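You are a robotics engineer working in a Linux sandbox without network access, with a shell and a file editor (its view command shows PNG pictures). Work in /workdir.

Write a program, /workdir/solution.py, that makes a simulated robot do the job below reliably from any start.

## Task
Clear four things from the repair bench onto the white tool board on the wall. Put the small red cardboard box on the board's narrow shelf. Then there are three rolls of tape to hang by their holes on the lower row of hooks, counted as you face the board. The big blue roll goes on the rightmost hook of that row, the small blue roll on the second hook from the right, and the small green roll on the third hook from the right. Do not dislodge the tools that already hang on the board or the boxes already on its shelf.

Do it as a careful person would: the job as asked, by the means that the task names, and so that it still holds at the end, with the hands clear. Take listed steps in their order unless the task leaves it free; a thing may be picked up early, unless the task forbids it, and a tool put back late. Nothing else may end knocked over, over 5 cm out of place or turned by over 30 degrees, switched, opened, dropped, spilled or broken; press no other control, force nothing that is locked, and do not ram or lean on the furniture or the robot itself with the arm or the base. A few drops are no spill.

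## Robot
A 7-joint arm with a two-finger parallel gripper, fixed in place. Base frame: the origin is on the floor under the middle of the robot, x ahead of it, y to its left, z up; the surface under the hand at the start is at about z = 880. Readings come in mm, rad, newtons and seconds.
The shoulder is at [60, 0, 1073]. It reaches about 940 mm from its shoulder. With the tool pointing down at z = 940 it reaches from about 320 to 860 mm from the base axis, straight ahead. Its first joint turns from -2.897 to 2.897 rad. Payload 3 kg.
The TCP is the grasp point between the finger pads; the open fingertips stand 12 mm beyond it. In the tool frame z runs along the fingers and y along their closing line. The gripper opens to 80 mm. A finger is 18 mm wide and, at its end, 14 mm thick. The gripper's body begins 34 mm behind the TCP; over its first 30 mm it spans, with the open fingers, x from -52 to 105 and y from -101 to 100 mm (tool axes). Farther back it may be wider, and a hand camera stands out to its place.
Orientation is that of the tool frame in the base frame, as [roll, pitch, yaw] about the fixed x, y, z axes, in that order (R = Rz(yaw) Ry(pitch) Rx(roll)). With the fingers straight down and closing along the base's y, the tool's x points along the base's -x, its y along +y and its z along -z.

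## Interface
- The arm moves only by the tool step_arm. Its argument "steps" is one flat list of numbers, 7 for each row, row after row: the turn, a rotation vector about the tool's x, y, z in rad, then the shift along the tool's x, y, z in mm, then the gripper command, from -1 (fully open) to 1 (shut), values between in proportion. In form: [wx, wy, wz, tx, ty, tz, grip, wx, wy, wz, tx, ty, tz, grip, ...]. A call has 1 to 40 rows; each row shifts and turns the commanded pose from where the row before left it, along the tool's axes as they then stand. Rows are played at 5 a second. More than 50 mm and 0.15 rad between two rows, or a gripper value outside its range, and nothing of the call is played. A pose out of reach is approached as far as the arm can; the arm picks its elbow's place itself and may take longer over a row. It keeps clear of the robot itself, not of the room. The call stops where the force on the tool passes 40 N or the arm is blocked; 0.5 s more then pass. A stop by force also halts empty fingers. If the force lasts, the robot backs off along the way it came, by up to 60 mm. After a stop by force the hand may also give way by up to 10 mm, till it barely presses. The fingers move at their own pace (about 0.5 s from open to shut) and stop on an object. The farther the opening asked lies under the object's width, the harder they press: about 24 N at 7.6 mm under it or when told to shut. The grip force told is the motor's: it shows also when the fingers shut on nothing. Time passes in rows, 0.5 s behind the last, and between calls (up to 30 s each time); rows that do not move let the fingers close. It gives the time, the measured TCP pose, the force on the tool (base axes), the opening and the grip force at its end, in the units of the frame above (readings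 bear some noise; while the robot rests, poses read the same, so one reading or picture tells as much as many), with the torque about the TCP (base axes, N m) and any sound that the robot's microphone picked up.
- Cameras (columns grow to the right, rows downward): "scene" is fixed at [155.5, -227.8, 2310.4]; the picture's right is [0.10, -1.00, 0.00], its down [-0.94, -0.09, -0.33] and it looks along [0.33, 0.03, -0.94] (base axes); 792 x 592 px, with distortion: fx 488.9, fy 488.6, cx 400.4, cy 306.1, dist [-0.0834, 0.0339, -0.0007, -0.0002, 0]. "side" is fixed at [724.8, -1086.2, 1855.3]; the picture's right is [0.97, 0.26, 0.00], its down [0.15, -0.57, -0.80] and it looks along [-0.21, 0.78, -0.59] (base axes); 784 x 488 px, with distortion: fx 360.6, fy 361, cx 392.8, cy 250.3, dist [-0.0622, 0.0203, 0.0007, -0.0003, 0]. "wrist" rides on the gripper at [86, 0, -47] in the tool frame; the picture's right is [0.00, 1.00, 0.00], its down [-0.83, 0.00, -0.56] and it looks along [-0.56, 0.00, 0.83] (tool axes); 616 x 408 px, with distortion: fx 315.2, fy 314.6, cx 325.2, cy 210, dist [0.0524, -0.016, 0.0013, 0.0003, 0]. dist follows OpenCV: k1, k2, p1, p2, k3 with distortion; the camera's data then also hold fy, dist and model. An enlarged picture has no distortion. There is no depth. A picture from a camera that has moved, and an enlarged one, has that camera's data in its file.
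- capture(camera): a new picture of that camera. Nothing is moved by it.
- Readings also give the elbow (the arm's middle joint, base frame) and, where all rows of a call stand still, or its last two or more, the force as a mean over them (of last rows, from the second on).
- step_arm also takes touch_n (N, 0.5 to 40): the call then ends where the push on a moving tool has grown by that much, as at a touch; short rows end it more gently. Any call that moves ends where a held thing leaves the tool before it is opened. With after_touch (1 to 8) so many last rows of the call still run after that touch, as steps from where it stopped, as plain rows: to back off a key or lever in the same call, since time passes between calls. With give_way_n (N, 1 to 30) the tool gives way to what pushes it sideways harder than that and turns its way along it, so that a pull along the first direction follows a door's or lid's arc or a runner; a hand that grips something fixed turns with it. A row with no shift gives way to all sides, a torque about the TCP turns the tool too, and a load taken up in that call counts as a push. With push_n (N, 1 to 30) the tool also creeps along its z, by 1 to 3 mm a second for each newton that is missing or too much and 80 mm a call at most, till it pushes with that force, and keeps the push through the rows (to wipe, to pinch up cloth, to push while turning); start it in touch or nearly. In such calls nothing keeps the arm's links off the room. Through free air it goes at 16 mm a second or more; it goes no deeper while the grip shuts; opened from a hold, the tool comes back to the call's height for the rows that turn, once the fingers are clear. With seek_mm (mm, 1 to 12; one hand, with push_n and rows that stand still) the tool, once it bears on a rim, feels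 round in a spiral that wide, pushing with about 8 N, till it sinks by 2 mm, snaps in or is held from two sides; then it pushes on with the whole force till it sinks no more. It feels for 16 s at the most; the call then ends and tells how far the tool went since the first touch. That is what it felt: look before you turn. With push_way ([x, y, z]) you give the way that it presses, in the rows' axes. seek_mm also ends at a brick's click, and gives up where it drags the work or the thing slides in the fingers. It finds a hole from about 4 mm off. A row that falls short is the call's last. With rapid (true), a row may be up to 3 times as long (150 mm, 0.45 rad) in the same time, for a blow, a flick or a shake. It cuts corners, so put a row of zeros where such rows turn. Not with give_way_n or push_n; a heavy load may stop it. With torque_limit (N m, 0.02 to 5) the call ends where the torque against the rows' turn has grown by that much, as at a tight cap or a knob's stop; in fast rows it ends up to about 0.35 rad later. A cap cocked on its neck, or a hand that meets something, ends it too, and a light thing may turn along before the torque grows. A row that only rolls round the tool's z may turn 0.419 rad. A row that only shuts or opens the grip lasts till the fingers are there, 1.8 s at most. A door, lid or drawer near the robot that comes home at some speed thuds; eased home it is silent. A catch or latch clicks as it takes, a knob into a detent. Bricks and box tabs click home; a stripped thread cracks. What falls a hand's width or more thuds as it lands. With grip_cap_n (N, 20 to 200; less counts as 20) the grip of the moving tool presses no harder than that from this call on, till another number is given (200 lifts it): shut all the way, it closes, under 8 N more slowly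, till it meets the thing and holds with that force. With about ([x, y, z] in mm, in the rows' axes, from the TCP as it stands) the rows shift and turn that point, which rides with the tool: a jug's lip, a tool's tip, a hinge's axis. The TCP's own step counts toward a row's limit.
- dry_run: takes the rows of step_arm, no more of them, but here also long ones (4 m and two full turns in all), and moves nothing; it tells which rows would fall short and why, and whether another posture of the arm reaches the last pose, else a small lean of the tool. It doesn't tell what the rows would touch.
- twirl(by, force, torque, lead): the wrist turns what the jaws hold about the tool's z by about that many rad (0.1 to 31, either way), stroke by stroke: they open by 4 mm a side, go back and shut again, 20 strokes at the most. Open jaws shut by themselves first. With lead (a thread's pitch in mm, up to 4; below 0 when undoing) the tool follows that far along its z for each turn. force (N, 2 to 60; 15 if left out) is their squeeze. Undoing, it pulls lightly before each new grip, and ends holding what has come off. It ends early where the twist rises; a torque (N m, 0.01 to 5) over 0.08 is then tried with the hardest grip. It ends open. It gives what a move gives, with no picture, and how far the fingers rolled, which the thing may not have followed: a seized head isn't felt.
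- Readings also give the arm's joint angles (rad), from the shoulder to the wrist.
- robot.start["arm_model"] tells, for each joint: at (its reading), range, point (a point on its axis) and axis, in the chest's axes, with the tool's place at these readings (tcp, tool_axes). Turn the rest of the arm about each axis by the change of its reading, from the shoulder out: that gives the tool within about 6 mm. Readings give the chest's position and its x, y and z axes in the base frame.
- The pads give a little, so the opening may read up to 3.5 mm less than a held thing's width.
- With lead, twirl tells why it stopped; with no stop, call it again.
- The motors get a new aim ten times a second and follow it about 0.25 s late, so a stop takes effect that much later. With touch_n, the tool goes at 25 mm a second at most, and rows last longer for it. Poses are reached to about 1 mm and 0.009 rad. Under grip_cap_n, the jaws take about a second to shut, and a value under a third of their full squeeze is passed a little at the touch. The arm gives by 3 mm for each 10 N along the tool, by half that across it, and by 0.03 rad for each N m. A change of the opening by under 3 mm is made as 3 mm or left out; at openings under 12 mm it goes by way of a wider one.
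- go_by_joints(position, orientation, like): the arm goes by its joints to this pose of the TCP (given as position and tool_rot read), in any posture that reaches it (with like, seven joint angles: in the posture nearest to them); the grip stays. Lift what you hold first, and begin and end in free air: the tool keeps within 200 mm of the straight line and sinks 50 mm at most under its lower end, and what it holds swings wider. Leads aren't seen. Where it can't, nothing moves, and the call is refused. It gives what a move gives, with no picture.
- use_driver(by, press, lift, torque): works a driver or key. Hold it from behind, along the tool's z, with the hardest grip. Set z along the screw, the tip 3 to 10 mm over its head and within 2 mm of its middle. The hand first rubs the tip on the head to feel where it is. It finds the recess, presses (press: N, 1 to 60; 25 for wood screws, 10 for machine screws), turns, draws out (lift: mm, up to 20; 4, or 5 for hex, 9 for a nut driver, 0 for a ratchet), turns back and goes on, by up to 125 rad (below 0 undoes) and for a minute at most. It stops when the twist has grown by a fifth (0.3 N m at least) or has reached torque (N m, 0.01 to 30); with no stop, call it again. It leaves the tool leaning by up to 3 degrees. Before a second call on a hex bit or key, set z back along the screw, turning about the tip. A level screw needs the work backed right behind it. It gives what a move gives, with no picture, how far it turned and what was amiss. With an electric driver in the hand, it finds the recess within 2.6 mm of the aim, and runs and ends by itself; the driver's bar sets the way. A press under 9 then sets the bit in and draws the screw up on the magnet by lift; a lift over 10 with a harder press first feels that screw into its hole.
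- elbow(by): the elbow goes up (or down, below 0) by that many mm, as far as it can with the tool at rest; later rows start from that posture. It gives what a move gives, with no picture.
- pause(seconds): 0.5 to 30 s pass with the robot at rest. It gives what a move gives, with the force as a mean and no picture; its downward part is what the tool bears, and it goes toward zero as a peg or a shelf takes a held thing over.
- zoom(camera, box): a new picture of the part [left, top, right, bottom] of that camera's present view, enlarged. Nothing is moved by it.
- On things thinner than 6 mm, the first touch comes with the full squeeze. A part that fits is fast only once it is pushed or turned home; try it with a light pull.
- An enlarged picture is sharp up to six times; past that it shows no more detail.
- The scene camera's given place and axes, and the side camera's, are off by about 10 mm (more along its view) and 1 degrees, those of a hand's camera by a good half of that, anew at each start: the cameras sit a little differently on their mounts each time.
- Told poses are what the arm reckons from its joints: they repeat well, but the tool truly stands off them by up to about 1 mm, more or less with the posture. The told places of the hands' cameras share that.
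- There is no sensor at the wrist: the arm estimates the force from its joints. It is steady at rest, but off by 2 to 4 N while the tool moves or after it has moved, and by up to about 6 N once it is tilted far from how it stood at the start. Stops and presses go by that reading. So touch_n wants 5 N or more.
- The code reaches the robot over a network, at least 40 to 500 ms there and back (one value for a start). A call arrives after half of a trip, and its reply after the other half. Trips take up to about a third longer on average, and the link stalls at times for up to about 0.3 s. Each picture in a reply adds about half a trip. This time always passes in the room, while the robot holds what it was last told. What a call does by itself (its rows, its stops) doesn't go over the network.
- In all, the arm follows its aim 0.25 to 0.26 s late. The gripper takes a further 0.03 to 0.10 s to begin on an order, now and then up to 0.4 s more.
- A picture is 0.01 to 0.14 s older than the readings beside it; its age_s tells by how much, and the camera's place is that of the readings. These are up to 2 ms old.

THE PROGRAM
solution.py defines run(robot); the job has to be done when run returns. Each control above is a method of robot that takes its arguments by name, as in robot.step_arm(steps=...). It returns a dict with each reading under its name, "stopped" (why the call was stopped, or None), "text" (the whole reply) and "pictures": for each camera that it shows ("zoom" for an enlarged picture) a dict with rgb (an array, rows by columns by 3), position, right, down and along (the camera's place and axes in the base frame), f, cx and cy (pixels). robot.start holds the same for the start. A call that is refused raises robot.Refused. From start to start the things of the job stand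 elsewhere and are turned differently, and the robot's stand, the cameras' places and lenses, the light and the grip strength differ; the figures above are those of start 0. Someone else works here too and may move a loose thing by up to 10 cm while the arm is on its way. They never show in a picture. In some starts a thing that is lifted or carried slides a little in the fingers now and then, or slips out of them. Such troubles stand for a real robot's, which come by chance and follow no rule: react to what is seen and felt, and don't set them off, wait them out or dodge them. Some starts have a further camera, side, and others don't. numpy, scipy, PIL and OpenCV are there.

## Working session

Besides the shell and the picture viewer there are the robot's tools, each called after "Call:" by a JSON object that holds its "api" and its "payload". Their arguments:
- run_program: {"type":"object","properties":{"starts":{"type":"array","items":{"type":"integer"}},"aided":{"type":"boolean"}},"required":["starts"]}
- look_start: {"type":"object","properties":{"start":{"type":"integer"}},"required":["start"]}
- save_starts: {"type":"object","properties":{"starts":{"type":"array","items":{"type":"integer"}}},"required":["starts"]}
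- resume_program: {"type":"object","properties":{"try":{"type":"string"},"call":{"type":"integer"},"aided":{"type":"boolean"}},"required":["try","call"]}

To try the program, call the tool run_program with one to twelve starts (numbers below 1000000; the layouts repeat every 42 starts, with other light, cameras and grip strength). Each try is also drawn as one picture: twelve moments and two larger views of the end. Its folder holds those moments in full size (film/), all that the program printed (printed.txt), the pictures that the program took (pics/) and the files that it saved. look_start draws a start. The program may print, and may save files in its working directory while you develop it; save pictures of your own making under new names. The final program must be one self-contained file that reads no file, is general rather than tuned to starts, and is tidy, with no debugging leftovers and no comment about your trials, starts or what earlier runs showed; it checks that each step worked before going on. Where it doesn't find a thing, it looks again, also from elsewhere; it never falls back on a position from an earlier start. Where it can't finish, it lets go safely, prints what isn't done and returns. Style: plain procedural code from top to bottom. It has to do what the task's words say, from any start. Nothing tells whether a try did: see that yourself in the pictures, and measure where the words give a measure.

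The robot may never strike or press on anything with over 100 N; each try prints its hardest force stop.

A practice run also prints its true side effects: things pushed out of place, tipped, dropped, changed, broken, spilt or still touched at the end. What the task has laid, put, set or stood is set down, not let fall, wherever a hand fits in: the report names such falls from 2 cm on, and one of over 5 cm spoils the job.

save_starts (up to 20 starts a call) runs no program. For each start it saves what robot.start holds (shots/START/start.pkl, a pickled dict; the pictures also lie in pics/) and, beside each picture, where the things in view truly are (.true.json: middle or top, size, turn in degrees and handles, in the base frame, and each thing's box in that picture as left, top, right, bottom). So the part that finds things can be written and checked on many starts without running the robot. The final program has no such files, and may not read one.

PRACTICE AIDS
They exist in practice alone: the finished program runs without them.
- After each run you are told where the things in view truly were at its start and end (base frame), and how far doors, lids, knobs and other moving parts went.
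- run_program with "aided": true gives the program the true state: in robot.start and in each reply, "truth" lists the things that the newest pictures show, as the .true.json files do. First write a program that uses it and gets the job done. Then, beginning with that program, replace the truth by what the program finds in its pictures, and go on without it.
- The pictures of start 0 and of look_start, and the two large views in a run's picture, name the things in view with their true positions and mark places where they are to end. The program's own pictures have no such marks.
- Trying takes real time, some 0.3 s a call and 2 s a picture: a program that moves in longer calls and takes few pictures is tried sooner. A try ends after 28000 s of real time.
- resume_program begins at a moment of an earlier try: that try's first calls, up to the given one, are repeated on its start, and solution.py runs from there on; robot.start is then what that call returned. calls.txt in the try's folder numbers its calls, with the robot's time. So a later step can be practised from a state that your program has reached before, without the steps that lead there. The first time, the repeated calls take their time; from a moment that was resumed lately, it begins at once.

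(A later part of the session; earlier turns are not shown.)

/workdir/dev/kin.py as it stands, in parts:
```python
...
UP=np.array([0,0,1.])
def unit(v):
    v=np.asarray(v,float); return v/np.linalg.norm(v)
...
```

View /workdir/pics/e0.png

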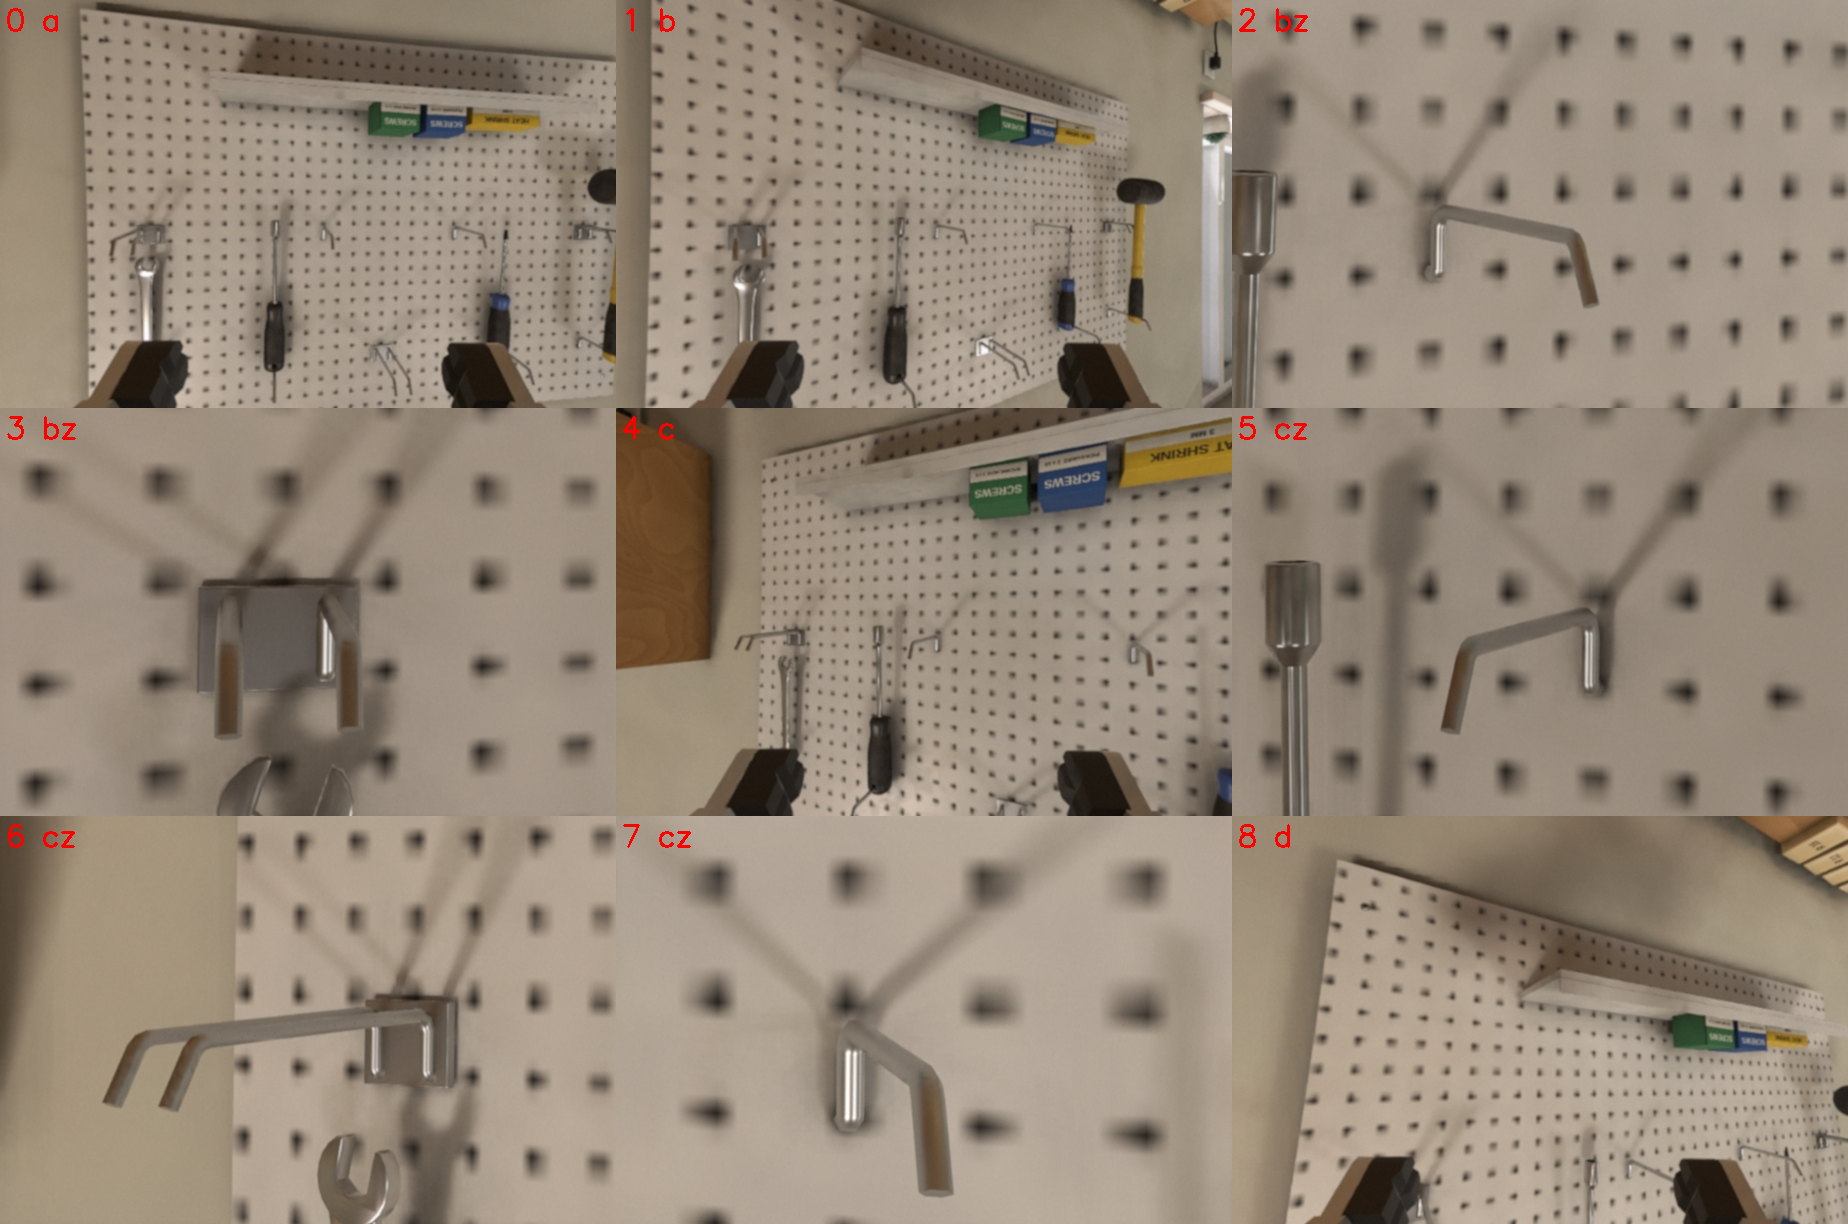

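View /workdir/pics/e9.png

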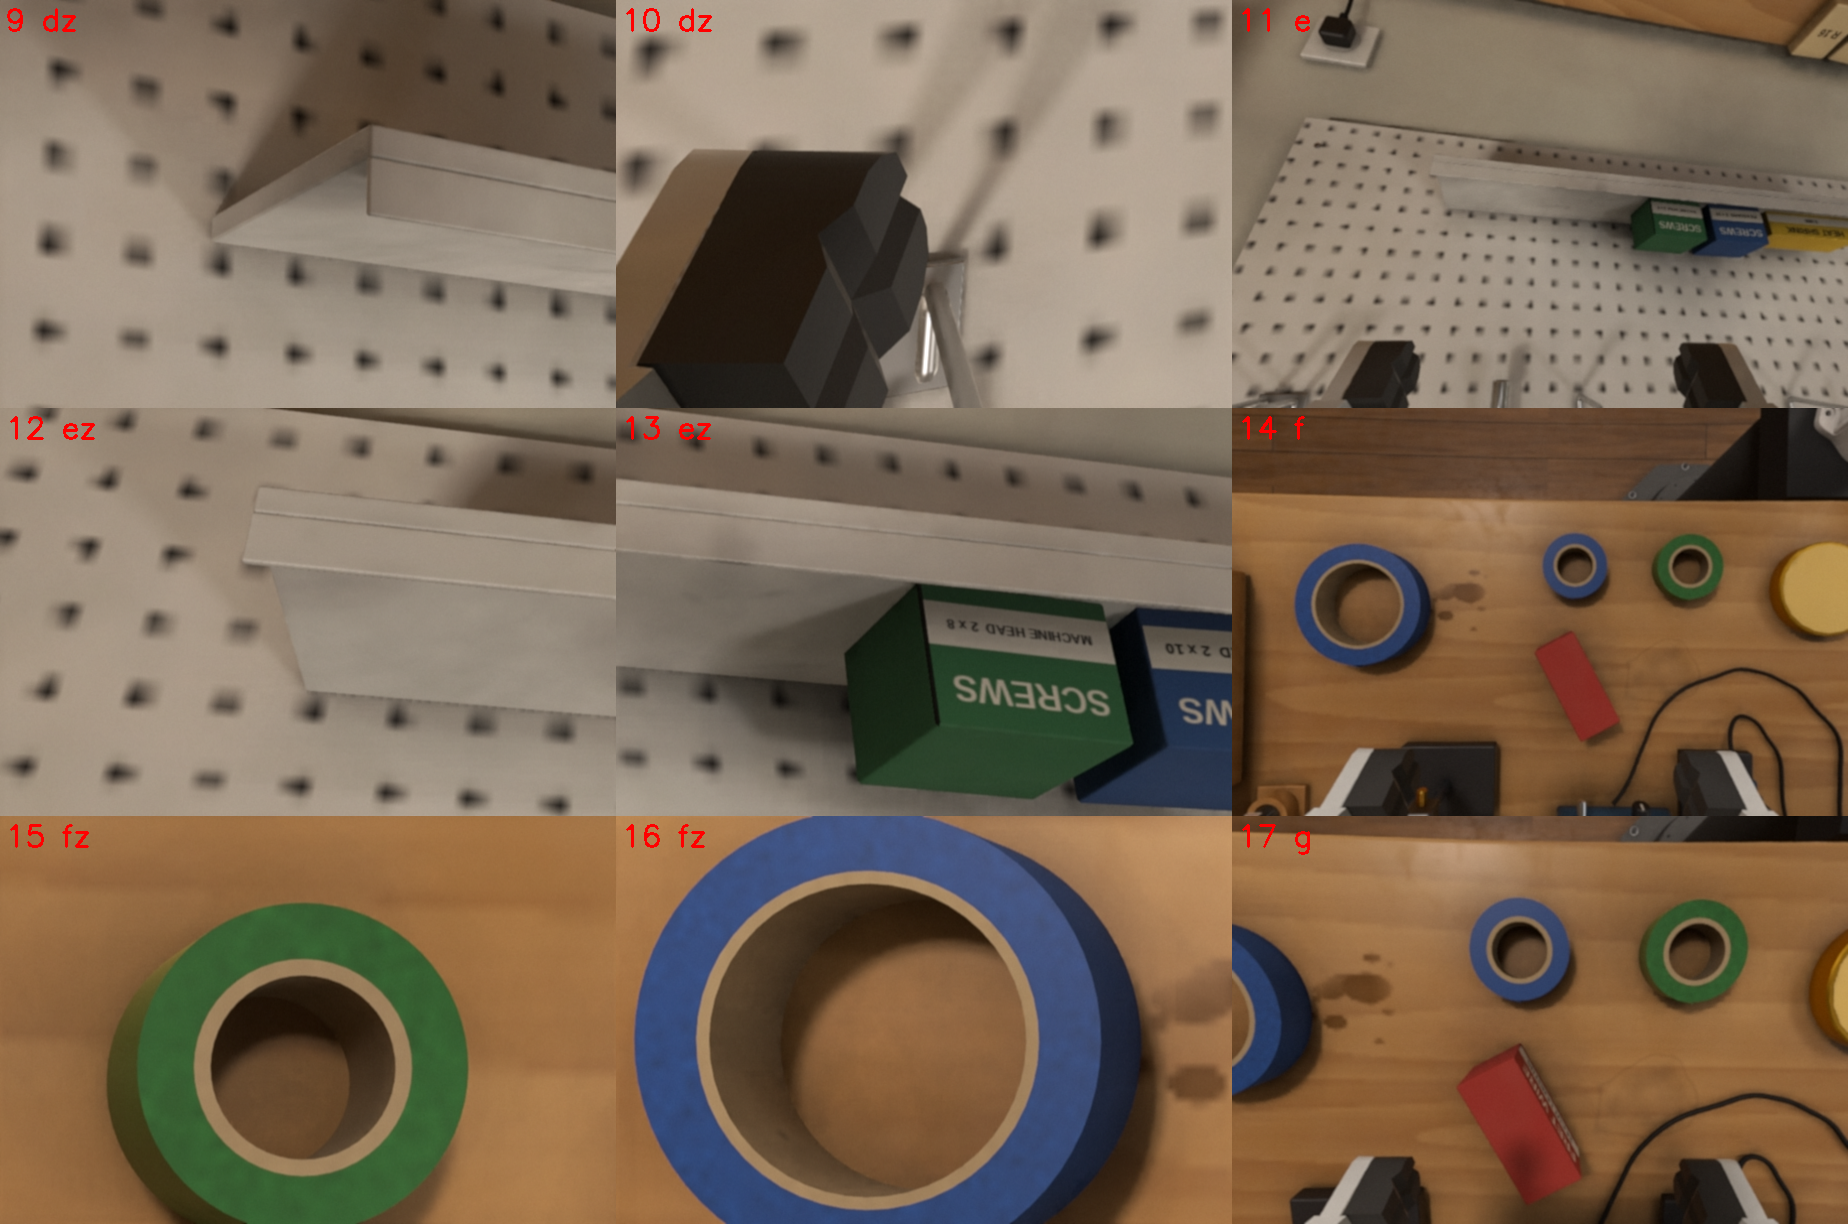

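```bash
cd /workdir; cat > dev/lat.py <<'E'
import sys; sys.path.insert(0,'/workdir/dev')
from kin import *
from scipy import ndimage as ndi
from scipy.spatial import cKDTree
PITCH=25.4
def rays(c,uv):
    K=np.array([[c['f'],0,c['cx']],[0,c.get('fy',c['f']),c['cy']],[0,0,1.]])
    return cv2.undistortPoints(np.asarray(uv,float).reshape(-1,1,2),K,np.asarray(c.get('dist',np.zeros(5)),float)).reshape(-1,2)
def dark_spots(rgb):
    g=np.log(rgb.astype(np.float32).mean(2)+8)
    s=cv2.GaussianBlur(g,(0,0),1.2)
    d=cv2.morphologyEx(s,cv2.MORPH_CLOSE,np.ones((11,11)))-s
    pk=(d==cv2.dilate(d,np.ones((7,7))))&(d>0.1)
    out=[]
    for v,u in zip(*np.nonzero(pk)):
        if min(u,v)<5 or u>=g.shape[1]-5 or v>=g.shape[0]-5: continue
        w=d[v-4:v+5,u-4:u+5]
        if max(w[0].max(),w[-1].max(),w[:,0].max(),w[:,-1].max())>0.6*d[v,u]: continue
        w=np.maximum(w-0.25*d[v,u],0); k=np.arange(-4,5)
        out.append((u+w.sum(0)@k/w.sum(),v+w.sum(1)@k/w.sum()))
    return np.array(out).reshape(-1,2)
def lattice(c):
    xy=rays(c,dark_spots(c['rgb'])); tree=cKDTree(xy); best=None
    for s in np.argsort(np.hypot(*(xy-np.median(xy,0)).T))[:60:4]:
        d=xy[tree.query(xy[s],5)[1][1:]]-xy[s]
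        a=d[np.argmax(d[:,0])]; b=d[np.argmax(d[:,1])]
        if abs(a[0]*b[1]-a[1]*b[0])<0.8*np.linalg.norm(a)*np.linalg.norm(b): continue
        H=np.array([[a[0],b[0],xy[s,0]],[a[1],b[1],xy[s,1]],[0,0,1]])
        for k in (1,2,3,5,8,12,18,30,45):
            g=cv2.perspectiveTransform(xy[None],np.linalg.inv(H))[0]; ij=np.round(g)
            ok=(np.abs(g-ij).max(1)<(0.25 if k<3 else 0.15))&(np.abs(ij).max(1)<=k)
            if ok.sum()<7: break
            H=cv2.findHomography(ij[ok],xy[ok])[0]
            if H is None: break
        else:
            if best is None or ok.sum()>len(best[0]): best=(ij[ok],xy[ok])
    return best,len(xy)
if __name__=='__main__':
    L=pickle.load(open(sys.argv[1],'rb'))
    views=[]
    for t,r,c in L:
        if t in 'abcde':
            (ij,xy),n=lattice(c)
            ok,rv,tv=cv2.solvePnP(np.c_[ij*PITCH,np.zeros(len(ij))],xy,np.eye(3),None)
            C=np.column_stack([c['right'],c['down'],c['along']]); B=C@cv2.Rodrigues(rv)[0]; o=c['position']+C@tv.ravel()
            print(t,n,len(ij),B.round(3).T.tolist(),o.round(1))
            views.append((c,C,ij,xy,B,o))
    B0,o0=views[0][4:]
    obs=[]
    for c,C,ij,xy,B,o in views:
        g=(o+B[:,:2]@ij.mean(0)*PITCH-o0)@B0[:,:2]/PITCH-ij.mean(0); print(g)
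        obs.append((c,C,ij+np.round(g),xy))
    def model(x):
        yaw=x[6]; n=np.array([np.cos(yaw),np.sin(yaw),0]); l=np.cross(UP,n)
        return n,l,x[7:10],Rot.from_rotvec(x[3:6]).as_matrix()
    def res(x):
        n,l,o,dR=model(x); out=[]
        for c,C,ij,xy in obs:
            X=o+np.outer(ij[:,0],l)*x[10]+np.outer(ij[:,1],UP)*x[11]
            Y=(X-(c['position']+C@x[:3]))@(C@dR)
            out.append(((Y[:,:2]/Y[:,2:]-xy)*c['f']).ravel())
        return np.concatenate(out)
    s=least_squares(res,np.r_[np.zeros(6),0,o0,PITCH,PITCH],loss='soft_l1',f_scale=0.5,x_scale='jac')
    print(s.x.round(4),np.std(s.fun))
    J=s.jac; print(np.sqrt(np.diag(np.linalg.inv(J.T@J))).round(4)*np.std(s.fun))
    k=0
    for c,C,ij,xy in obs:
        f=s.fun[k:k+2*len(ij)].reshape(-1,2); k+=2*len(ij); print(f.mean(0).round(2),f.std(0).round(2))
    pickle.dump(s.x,open('dev/cal0.pkl','wb'))
E
python3 dev/lat.py runs/003_start0/log.pkl
```

```text
a 668 659 [[0.009, 1.0, 0.014], [-0.002, -0.014, 1.0], [1.0, -0.009, 0.002]] [ 879.   -65.3 1500.9]
b 551 535 [[0.01, 1.0, 0.013], [0.003, -0.013, 1.0], [1.0, -0.01, -0.003]] [ 881.5 -113.9 1474.4]
c 419 410 [[0.009, 1.0, 0.012], [-0.009, -0.012, 1.0], [1.0, -0.01, 0.009]] [ 874.5 -191.3 1473.1]
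d 376 363 [[0.011, 1.0, 0.012], [0.001, -0.012, 1.0], [1.0, -0.011, -0.002]] [ 883.6  -62.8 1424.3]
e 225 215 [[0.013, 1.0, 0.008], [-0.005, -0.008, 1.0], [1.0, -0.013, 0.005]] [ 881.5 -164.7 1371. ]
[ 1.15839442e-05 -1.18182102e-05]
[-1.92416786 -1.01789037]
[-4.97718328 -1.02589151]
[ 0.05648536 -3.01613058]
[-3.98508355 -5.05980314]
[ 1.0434000e+00 -5.4134000e+00 -1.6963000e+00  3.9000000e-03
  1.2800000e-02 -1.3000000e-02  3.3000000e-03  8.7582850e+02
 -5.7661700e+01  1.4922316e+03  2.5401600e+01  2.5416200e+01] 0.3304684598036798
[1.20290519e-01 1.57137753e-01 7.72635259e-02 9.91405379e-05
 1.98281076e-04 6.60936920e-05 2.31327922e-04 4.35557430e-02
 7.43223566e-02 1.62293061e-01 4.09780890e-03 4.09780890e-03]
[ 0.06 -0.1 ] [0.22 0.3 ]
[-0.02  0.02] [0.28 0.26]
[0.07 0.19] [0.33 0.34]
[0.05 0.22] [0.28 0.31]
[-0.31 -0.33] [0.33 0.42]
```

```bash
cd /workdir; cat > dev/tri.py <<'E'
from lat import *
L=pickle.load(open('runs/003_start0/log.pkl','rb')); x=pickle.load(open('dev/cal0.pkl','rb'))
def ray(i,uv):
    t,r,c=L[i]; j=i
    while L[j][0].endswith('z'): j-=1
    w=L[j][2]; C=np.column_stack([w['right'],w['down'],w['along']]); dR=Rot.from_rotvec(x[3:6]).as_matrix()
    Cz=np.column_stack([c['right'],c['down'],c['along']])
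    uv=[uv[0],uv[1]*c['rgb'].shape[0]/408]
    d=C@dR@C.T@Cz@np.r_[rays(c,uv)[0],1]
    return w['position']+C@x[:3],unit(d)
def tri(*obs):
    A=np.zeros((3,3));b=np.zeros(3);R=[ray(i,uv) for i,uv in obs]
    for o,d in R: M=np.eye(3)-np.outer(d,d); A+=M;b+=M@o
    X=np.linalg.solve(A,b); return (X-[827,-20,0]).round(1),[round(np.linalg.norm(np.cross(X-o,d)),2) for o,d in R]
def onz(i,uv,z):
    o,d=ray(i,uv); return o+d*(z-o[2])/d[2]
print({k:v for k,v in L[2][2].items() if k!='rgb'}); print({k:v for k,v in L[1][2].items() if k!='rgb'})
print('root',tri((2,(210,213)),(5,(358,207))))
print('knee',tri((2,(345,237)),(5,(237,233))))
print('tip',tri((2,(359,304)),(5,(218,323))))
print('peg',tri((2,(205,274)),(5,(360,280))))
print('dbl tipR',tri((3,(228,328)),(6,(113,287))))
print('dbl tipL',tri((3,(350,318)),(6,(169,292))))
print('dbl kneeR',tri((3,(229,228)),(6,(143,223))))
print('dbl kneeL',tri((3,(348,226)),(6,(197,227))))
print('dbl rootL',tri((3,(328,190)),(6,(428,200))))
print('shelf front bottom',tri((9,(371,125)),(12,(259,79))))
print('shelf front top',tri((9,(371,156)),(12,(254,103))))
print('lip top',tri((9,(370,213)),(12,(244,151))))
print('back top',tri((9,(213,239)),(12,(307,282))))
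a=[onz(15,(u,252),899) for u in (138,194,211,396,412,468)]; print([round(np.linalg.norm(a[k]-a[5-k]),1) for k in range(3)],(a[0]+a[5])/2)
a=[onz(16,(u,225),905) for u in (19,81,95,409,423,485)]; print([round(np.linalg.norm(a[k]-a[5-k]),1) for k in range(3)],(a[0]+a[5])/2)
print('edge',onz(14,(300,91),880)-[827,-20,0])
E
PYTHONPATH=dev python3 dev/tri.py
```

```text
Traceback (most recent call last):
  File "/workdir/dev/tri.py", line 1, in <module>
    from lat import *
  File "/workdir/dev/lat.py", line 2, in <module>
    from kin import *
  File "/workdir/dev/kin.py", line 1, in <module>
    import numpy as np, cv2, pickle
ModuleNotFoundError: No module named 'cv2'
```

```bash
cd /workdir; echo $PYTHONPATH; python3 dev/tri.py
```

```text
{'position': array([ 446.8, -399.9, 1480.1]), 'right': array([-5.296e-01,  8.482e-01,  4.000e-04]), 'down': array([-0.0021, -0.0018,  1.    ]), 'along': array([0.8482, 0.5296, 0.0027]), 'f': 1617.1, 'cx': 227.4, 'cy': 133.5, 'age_s': 0.056}
{'position': array([ 446.9, -399.8, 1480.1]), 'right': array([-5.299e-01,  8.480e-01,  3.000e-04]), 'down': array([-0.0021, -0.0016,  1.    ]), 'along': array([0.848 , 0.5299, 0.0026]), 'f': 315.2, 'cx': 325.2, 'cy': 210.0, 'fy': 314.6, 'dist': array([ 0.0524, -0.016 ,  0.0013,  0.0003,  0.    ]), 'model': 'radial', 'age_s': 0.029}
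root (array([  43.6, -112.4, 1498.9]), [np.float64(0.46), np.float64(0.46)])
knee (array([ -26.4, -112.6, 1501.8]), [np.float64(0.8), np.float64(0.8)])
tip (array([ -33.9, -113.2, 1520.4]), [np.float64(0.05), np.float64(0.05)])
peg (array([  45.9, -112.6, 1518.3]), [np.float64(0.28), np.float64(0.28)])
dbl tipR (array([ -42.2, -378.7, 1520.9]), [np.float64(0.51), np.float64(0.51)])
dbl tipL (array([ -42.3, -356.5, 1520.7]), [np.float64(0.06), np.float64(0.06)])
dbl kneeR (array([ -33.6, -378.7, 1502.1]), [np.float64(0.92), np.float64(0.92)])
dbl kneeL (array([ -34.2, -356.6, 1502.4]), [np.float64(0.98), np.float64(0.98)])
dbl rootL (array([  45.9, -356.1, 1498.2]), [np.float64(0.47), np.float64(0.47)])
shelf front bottom (array([ -47. , -268.8, 1300.3]), [np.float64(0.23), np.float64(0.23)])
shelf front top (array([ -47.2, -268.7, 1307.7]), [np.float64(0.06), np.float64(0.06)])
lip top (array([ -47. , -268.6, 1321.3]), [np.float64(0.03), np.float64(0.03)])
back top (array([  50.8, -268.2, 1307.2]), [np.float64(0.39), np.float64(0.39)])
[np.float64(61.9), np.float64(40.9), np.float64(34.7)] [ 291.17131813 -329.56187036  899.        ]
[np.float64(111.3), np.float64(81.7), np.float64(75.0)] [ 331.49162889 -639.01096892  905.        ]
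edge [-605.55941012 -462.72150206  880.        ]
```

```bash
cd /workdir; cat > dev/base.py <<'E'
import numpy as np, cv2, pickle
from types import SimpleNamespace as NS
from scipy.spatial.transform import Rotation
from scipy.optimize import least_squares
UP=np.array([0,0,1.])
def unit(v):
    v=np.asarray(v,float); return v/np.linalg.norm(v)
def turn(v): return cv2.Rodrigues(np.asarray(v,float))[0]
def turn_of(R): return Rotation.from_matrix(R).as_rotvec()
def frame(z,x):
    z=unit(z); x=unit(x-z*(np.dot(x,z))); return np.column_stack([x,np.cross(z,x),z])
def make_arm(start):
    m=start['arm_model']; c=np.array(start['chest position'])
    return NS(at=np.array(m['at']),lo=np.array(m['range'])[:,0],hi=np.array(m['range'])[:,1],pt=np.array(m['point'])+c,ax=np.array([unit(a) for a in m['axis']]),tcp=np.array(m['tcp'])+c,R=np.array(m['tool_axes']).T)
def fk(arm,q):
    R=np.eye(3); t=np.zeros(3); P=[];A=[]
    for i in range(7):
        p=R@arm.pt[i]+t; a=R@arm.ax[i]; P.append(p);A.append(a)
        S=turn(a*(q[i]-arm.at[i]))
        R=S@R; t=S@(t-p)+p
    return R@arm.tcp+t, R@arm.R, np.array(P),np.array(A)
def ik1(arm,p,R,q0,rest,margin=0.08):
    q=np.array(q0,float); lo=arm.lo+margin; hi=arm.hi-margin; lo[3]=0.5
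    w=np.array([0.3,0,1,0,0.3,0,0])
    for k in range(90):
        t,Q,P,A=fk(arm,q)
        e=np.r_[p-t,300*turn_of(R@Q.T)]
        if k>40 and e@e<0.01: break
        J=np.vstack([np.cross(A,t-P).T,300*A.T]); pull=0.3*w*(rest-q)*(k<40)
        for _ in range(2):
            dq=pull+J.T@np.linalg.solve(J@J.T+(20+0.02*e@e)*np.eye(6),e-J@pull)
            stuck=((q<=lo)&(dq<0))|((q>=hi)&(dq>0))
            if not stuck.any(): break
            J[:,stuck]=0; pull[stuck]=0
        q=np.clip(q+dq*min(1,0.4/(np.abs(dq).max()+1e-9)),lo,hi)
    return q,np.linalg.norm(e)
def ik(arm,p,R):
    w=p-207*R[:,2]-arm.pt[0]; az=np.arctan2(w[1],w[0])
    q=np.array([az,0,0,1.5,0,1.5,0]); Q=fk(arm,q)[1]
    d=Rotation.from_matrix(Q.T@R).as_quat(); roll=2*np.arctan2(d[2],d[3])
    mid=(arm.lo[6]+arm.hi[6])/2; q[6]=(roll-mid+np.pi)%(2*np.pi)+mid-np.pi
    return ik1(arm,p,R,q,q)
def note(S,r):
    S.r=r; S.p=np.array(r['position'],float); S.R=Rotation.from_euler('xyz',r['tool_rot']).as_matrix(); S.q=np.array(r['joint angles']); S.width=r['width']
    return r
def begin(robot):
    S=NS(robot=robot,arm=make_arm(robot.start),grip=-1.,log=[]); note(S,robot.start); return S
def rows_to(p0,R0,p1,R1,grip,mm=30,rad=0.1):
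    w=turn_of(R0.T@R1); n=int(max(1,np.ceil(np.linalg.norm(p1-p0)/mm),np.ceil(np.linalg.norm(w)/rad)))
    return [[*(w/n),*((R0@turn(w*k/n)).T@(p1-p0)/n),grip] for k in range(n)]
def play(S,rows,**kw):
    return note(S,S.robot.step_arm(steps=[float(v) for r in rows for v in r],**kw))
def line(S,p,R=None,mm=30,tag='',**kw):
    R=S.R if R is None else R
    r=play(S,rows_to(S.p,S.R,p,R,S.grip,mm)+[[0]*6+[S.grip]],**kw)
    print('line',tag,'err',(S.p-p).round(1),np.degrees(turn_of(S.R@R.T)).round(2),'q',S.q.round(2),'F',r['wrist_force'],'w',S.width,r['stopped'],'t',r['time_s'])
    if 'sound' in r['text'] or r['stopped']: print(r['text'])
    return r
def jaws(S,w,n=3):
    g=float(np.clip(1-w/40,-1,1)); S.grip=g
    r=play(S,[[0]*6+[g]]*n); print('jaws',w,S.width,r['grip_force'],r['wrist_force'],[k for k in r if k not in S.robot.start]); return r
def travel(S,p,R,tag=''):
    q,e=ik(S.arm,p,R)
    r=note(S,S.robot.go_by_joints(position=[float(v) for v in p],orientation=[float(v) for v in Rotation.from_matrix(R).as_euler('xyz')],like=[float(v) for v in q]))
    print('travel',tag,'ik',q.round(2),round(e,1),'got',S.q.round(2),'err',(S.p-p).round(1),np.degrees(turn_of(S.R@R.T)).round(2),'w',S.width,r['stopped'],'t',r['time_s'])
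    return r
CAMP=np.array([86,0,-47.]); 
CAMR=np.column_stack([[0,1,0],[-0.8258,0,-0.5639],[-0.5639,0,0.8258]])
def cam_pose(eye,target,down):
    z=unit(np.array(target,float)-eye); y=unit(down-z*np.dot(down,z)); C=np.column_stack([np.cross(y,z),y,z])
    R=Rotation.from_matrix(C@CAMR.T).as_matrix(); return eye-R@CAMP,R
def project(c,X):
    C=np.column_stack([c['right'],c['down'],c['along']]); Y=(np.asarray(X,float)-c['position'])@C
    x=Y[...,0]/Y[...,2]; y=Y[...,1]/Y[...,2]
    k1,k2,p1,p2,k3=c.get('dist',np.zeros(5)); r2=x*x+y*y; s=1+r2*(k1+r2*(k2+r2*k3))
    return np.stack([c['f']*(x*s+2*p1*x*y+p2*(r2+2*x*x))+c['cx'],c.get('fy',c['f'])*(y*s+p1*(r2+2*y*y)+2*p2*x*y)+c['cy']],-1)
def shot(S,tag,cam='wrist'):
    c=S.robot.capture(camera=cam); S.truth=c.get('truth')
    S.log.append((tag,{k:v for k,v in S.r.items() if k!='pictures'},c['pictures'][cam],c.get('truth')))
    return c['pictures'][cam]
def zshot(S,tag,X,half,cam='wrist'):
    pic=S.robot.capture(camera=cam)['pictures'][cam]; H,Wd=pic['rgb'].shape[:2]
    u,v=project(pic,X); u=np.clip(u,half,Wd-half); v=np.clip(v,half*2/3,H-half*2/3)
    c=S.robot.zoom(camera=cam,box=[int(u-half),int(v-half*2/3),int(u+half),int(v+half*2/3)])
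    S.log.append((tag,{k:v for k,v in S.r.items() if k!='pictures'},c['pictures']['zoom'],c.get('truth')))
def true_frame(truth):
    h=[t for t in truth if t['name']=='bottom third tool board hook'][0]
    a=np.radians(h['yaw']+90); n=np.array([np.cos(a),np.sin(a),0]); l=np.cross(UP,n); o=np.array([*h['top'][:2],0])+n+114*l
    return o,n,l
E
cat > dev/mech.py <<'E'
def run(robot):
    S=begin(robot)
    try: job(S)
    finally: pickle.dump(S.log,open('log.pkl','wb'))
def job(S):
    T=S.robot.start['truth']; print([k for k in S.robot.start])
    o,n,l=true_frame(T); W=lambda a,b,c:o+a*n+b*l+c*UP
    def down(y,p):
        best=None
        for s in (1,-1):
            R=frame(-UP,np.cross(s*y,-UP)); q,e=ik(S.arm,p,R); c=e+abs(q[6]+0.5)
            if best is None or c<best[0]: best=(c,R)
        return best[1]
    box=[t for t in T if t['name']=='fret wire box'][0]
    c=np.array(box['centre']); a=np.radians(box['yaw']); u=np.array([np.cos(a),np.sin(a),0])
    p=c+UP*(20-11+12); R=down(np.cross(UP,u),p)
    travel(S,p+UP*150,R,'above box'); jaws(S,62); line(S,p+UP*30,R); shot(S,'pregrasp'); line(S,p,R,mm=10,touch_n=10); jaws(S,0,4); shot(S,'held0'); line(S,p+UP*150,R); shot(S,'held')
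    th=np.radians(40); U=-np.sin(th)*n+np.cos(th)*UP; A=np.cos(th)*n+np.sin(th)*UP
    E=W(-26,-185,1308); P=E+20*A+41*U; R=frame(-U,-l)
    travel(S,P+UP*25-n*140,R,'pre shelf'); shot(S,'preshelf')
    line(S,P+UP*25,R,mm=20); shot(S,'overshelf'); zshot(S,'side',E,60,'side')
    line(S,P-UP*3,R,mm=5,touch_n=5); zshot(S,'side',E,60,'side')
    jaws(S,50); shot(S,'open50'); line(S,S.p+A*8,R,mm=4); shot(S,'shift'); jaws(S,60); jaws(S,70); jaws(S,80); shot(S,'open80'); zshot(S,'side',E,60,'side')
    line(S,S.p+U*20,R,mm=10); line(S,S.p-n*140,R); shot(S,'placed')
    tapes=sorted([np.array(t['centre']) for t in T if 'tape' in t['name']],key=lambda c:c@l)
    for c,hl,big in zip(tapes,(-368,-114,114),(1,0,0)):
        hh=12.5 if big else 9.5
        y=l if big else unit(l+n*0)
        p=c+UP*(hh-(18 if big else 14)+12)+(l*46.7 if big else 0)
        R=frame(-UP,-n)
        travel(S,p+UP*150,R,'above roll'); jaws(S,45 if big else 80); line(S,p+UP*30,R); shot(S,'pregrasp'); line(S,p,R,mm=10,touch_n=10); jaws(S,0,4); shot(S,'held0')
        off=S.R.T@(c-S.p); print('off',off)
        line(S,p+UP*150,R); shot(S,'held')
        R=frame(n,-UP)
        if big: R=turn(-n*np.radians(-30))@R
        at=lambda a,z:W(a,hl,z)-R@off
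        zin=1498 if big else 1510; zend=1503-(35.8 if big else 17.5); nend=-10 if big else -8
        travel(S,at(-150,zin),R,'pre hook'); shot(S,'prehook')
        line(S,at(-70,zin),R); shot(S,'nearhook')
        line(S,at(nend,zin),R,mm=8,touch_n=8); shot(S,'threaded')
        line(S,at(nend,zend-4),R,mm=5,touch_n=5,tag='lower'); print('touch z',(S.p+S.R@off)[2]); shot(S,'lowered'); zshot(S,'side',W(0,hl,1490),60,'side')
        jaws(S,34 if big else 80); line(S,S.p-n*50,R,mm=10,touch_n=8); line(S,S.p-n*100,R); shot(S,'hung'); print([t for t in S.truth if 'tape' in t['name']])
E
cat dev/base.py dev/mech.py > solution.py
cat > dev/mont.py <<'E'
import pickle, cv2, numpy as np, sys
L=pickle.load(open(sys.argv[1]+'/log.pkl','rb'))
sel=[int(v) for v in sys.argv[2].split(',')] if len(sys.argv)>2 and sys.argv[2][0].isdigit() else [i for i,e in enumerate(L) if len(sys.argv)<3 or any(k in e[0] for k in sys.argv[2].split(','))]
ims=[]
for i in sel:
    e=L[i]; im=cv2.resize(e[2]['rgb'],(480,318),interpolation=cv2.INTER_AREA); cv2.putText(im,f'{i} {e[0]}',(5,25),0,0.8,(255,255,0),2); ims.append(im)
while len(ims)%4: ims.append(ims[0]*0)
for k in range(0,len(ims),16):
    s=ims[k:k+16]
    cv2.imwrite(f'/workdir/pics/m{k//16}.png',np.vstack([np.hstack(s[j:j+4]) for j in range(0,len(s),4)])[:,:,::-1])
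print(len(L),[e[0] for e in L])
E
```

```text
(no output)
```

Call:
{"api": "run_program", "payload": {"starts": [0], "aided": true}}

```text
start 0: the program ran to its end; ended at 118 s after 100 calls; force stops 0; side effects: none; picture: runs/004_start0/film.png
truly, at the start (base frame, mm): fret wire box middle [402.0, -438.0, 900.0], turned -152.0 degrees; tool board shelf top [827.0, -20.0, 1308.0], turned -90.0 degrees; insulating tape middle [290.0, -330.0, 889.0], turned 90.0 degrees; bottom second tool board hook top [826.0, 94.0, 1503.0], turned -90.0 degrees; insulating tape middle [290.0, -440.0, 889.0], turned 90.0 degrees; bottom third tool board hook top [826.0, -134.0, 1503.0], turned -90.0 degrees; masking tape middle [330.0, -640.0, 892.0], turned 90.0 degrees; bottom right tool board hook top [819.0, -388.0, 1503.0], turned -90.0 degrees; screw box middle [827.0, 32.0, 1330.0], turned -87.0 degrees; sleeving box middle [827.0, 130.0, 1323.0], turned -89.0 degrees; screw box middle [827.0, -40.0, 1330.0], turned -93.0 degrees; low e tuning peg middle [520.0, -75.0, 979.0], turned to -0.0 degrees (shut 0.0, open 360.0); a string tuning peg middle [520.0, -115.0, 979.0], turned to -0.0 degrees (shut 0.0, open 360.0); low e guitar string middle [483.0, 270.0, 999.0], turned to 0.0 degrees (shut -1.0, open 1.0); a guitar string middle [474.0, 270.0, 999.0], turned to 0.0 degrees (shut -1.0, open 1.0); d guitar string middle [465.0, 270.0, 999.0], turned to 0.0 degrees (shut -1.0, open 1.0)
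truly, at the end (base frame, mm): fret wire box middle [824.0, -205.0, 1328.0], turned -90.0 degrees; tool board shelf top [827.0, -20.0, 1308.0], turned -90.0 degrees; insulating tape middle [816.0, 94.0, 1487.0], turned 90.0 degrees; bottom second tool board hook top [826.0, 94.0, 1503.0], turned -90.0 degrees; insulating tape middle [818.0, -134.0, 1486.0], turned 90.0 degrees; bottom third tool board hook top [826.0, -134.0, 1503.0], turned -90.0 degrees; masking tape middle [813.0, -388.0, 1468.0], turned 89.0 degrees; bottom right tool board hook top [819.0, -388.0, 1503.0], turned -90.0 degrees; sleeving box middle [827.0, 130.0, 1323.0], turned -89.0 degrees; screw box middle [827.0, 32.0, 1330.0], turned -87.0 degrees; flat screwdriver middle [856.0, 170.0, 1607.0], turned -44.0 degrees; screw box middle [827.0, -40.0, 1330.0], turned -93.0 degrees; rubber mallet middle [816.0, 348.0, 1556.0], turned 179.0 degrees; nut driver middle [855.0, -211.0, 1599.0], turned -165.0 degrees
truly, parts that move: low e tuning peg turns from 0 (shut) to 360 (open) degrees: -0 at the start, -0 to -0 on the way, -0 at the end; a string tuning peg turns from 0 (shut) to 360 (open) degrees: -0 at the start, -0 to -0 on the way, -0 at the end; low e guitar string turns from -1 (shut) to 1 (open) degrees: 0 at the start, 0 to 0 on the way, 0 at the end; a guitar string turns from -1 (shut) to 1 (open) degrees: 0 at the start, 0 to 0 on the way, 0 at the end; d guitar string turns from -1 (shut) to 1 (open) degrees: 0 at the start, 0 to 0 on the way, 0 at the end; iron temperature knob turns from -135 (shut) to 135 (open) degrees: -0 at the start, -0 to -0 on the way, -0 at the end; g string tuning peg turns from 0 (shut) to 360 (open) degrees: 0 at the start, 0 to 0 on the way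, 0 at the end; d string tuning peg turns from 0 (shut) to 360 (open) degrees: -0 at the start, -0 to -0 on the way, -0 at the end
-0.7] [0.03 0.   0.09] q [-0.89 -0.09 -0.08  2.72 -0.02  0.52 -0.95] F [0.5, 2.2, -0.6] w 79.9 None t 96.5
jaws 0 61.5 23.7 [0.4, 2.2, -0.6] ['mean force', "joints allow a turn about the tool's z of"]
off [-0.30063668  0.39555085  6.7002356 ]
line  err [0.6 0.5 0. ] [-0.02  0.   -0.49] q [-0.92 -0.42 -0.04  2.57 -0.02  0.99 -0.94] F [-0.4, 1.6, -1.8] w 61.5 None t 100.4
travel pre hook ik [-0.09 -0.2   0.09  1.76 -1.23  0.01  1.25] 0.0 got [-0.11 -0.2   0.11  1.77 -1.22  0.01  1.24] err [ 0.1 -0.2  0.1] [-0.19  0.1  -0.06] w 61.5 None t 104.6
line  err [ 0.2 -0.2 -0.5] [ 0.15 -0.05  0.29] q [-0.09  0.06  0.13  1.5  -1.14  0.03  1.14] F [-3.2, 2.5, -0.7] w 61.5 None t 106.1
line  err [-0.1 -0.2  0.7] [ 0.22  0.03 -0.17] q [-0.09  0.28  0.18  1.23 -0.99  0.1   0.94] F [-2.7, 3.8, 1.1] w 61.5 None t 109.5
line lower err [-2.   0.8  5.6] [-0.2  -0.08 -0.29] q [-0.04  0.26  0.08  1.28 -1.15  0.05  1.12] F [-3.5, 2.9, 1.9] w 61.5 stopped in row 7: the force on the tool changed by as much as was asked; the commanded pose now lies on the row's line, as far along as the tool got t 111.8
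time_s: 111.8
position: [810.3, 94.4, 1486.8]
tool_rot: [-1.204, 1.567, -1.209]
wrist_force: [-3.5, 2.9, 1.9]
wrist_torque: [0.11, 0.18, -0.38]
width: 61.5
grip_force: 23.8
joint angles: [-0.038, 0.262, 0.084, 1.285, -1.148, 0.052, 1.121]
elbow: [222.0, 1.0, 1357.0]
joints allow a turn about the tool's z of: [2.793, -4.712]
chest position: [-0.1, 0.2, 1072.9]
chest axes: [[1.0, 0.0, 0.0], [0.0, 1.0, 0.0], [0.0, 0.0, 1.0]]
stopped in row 7: the force on the tool changed by as much as was asked; the commanded pose now lies on the row's line, as far along as the tool got
touch z 1487.1083548737888
jaws 80 79.9 0.0 [-1.9, 2.6, 2.1] ['mean force', "joints allow a turn about the tool's z of"]
line  err [ 0.8 -0.2 -0.4] [ 0.2   0.27 -0.23] q [-0.    0.09  0.03  1.48 -1.3   0.03  1.3 ] F [-2.0, 4.2, 2.1] w 79.9 None t 116.5
line  err [-0.3 -0.7  0.8] [-0.22  0.02  0.4 ] q [-0.01 -0.22  0.02  1.79 -1.51  0.    1.51] F [-2.2, 2.7, 1.2] w 79.9 None t 118.1
[{'name': 'insulating tape', 'centre': [816.0, 94.0, 1487.0], 'size': [62.0, 62.0, 19.0], 'yaw': 90.0, 'tilt': 87, 'foot_top_z': [1455.0, 1518.0]}, {'name': 'insulating tape', 'centre': [818.0, -134.0, 1486.0], 'size': [62.0, 62.0, 19.0], 'yaw': 90.0, 'tilt': 87, 'foot_top_z': [1455.0, 1518.0]}, {'name': 'masking tape', 'centre': [813.0, -388.0, 1468.0], 'size': [112.0, 112.0, 25.0], 'yaw': 89.0, 'tilt': 87, 'foot_top_z': [1392.0, 1545.0]}]
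```

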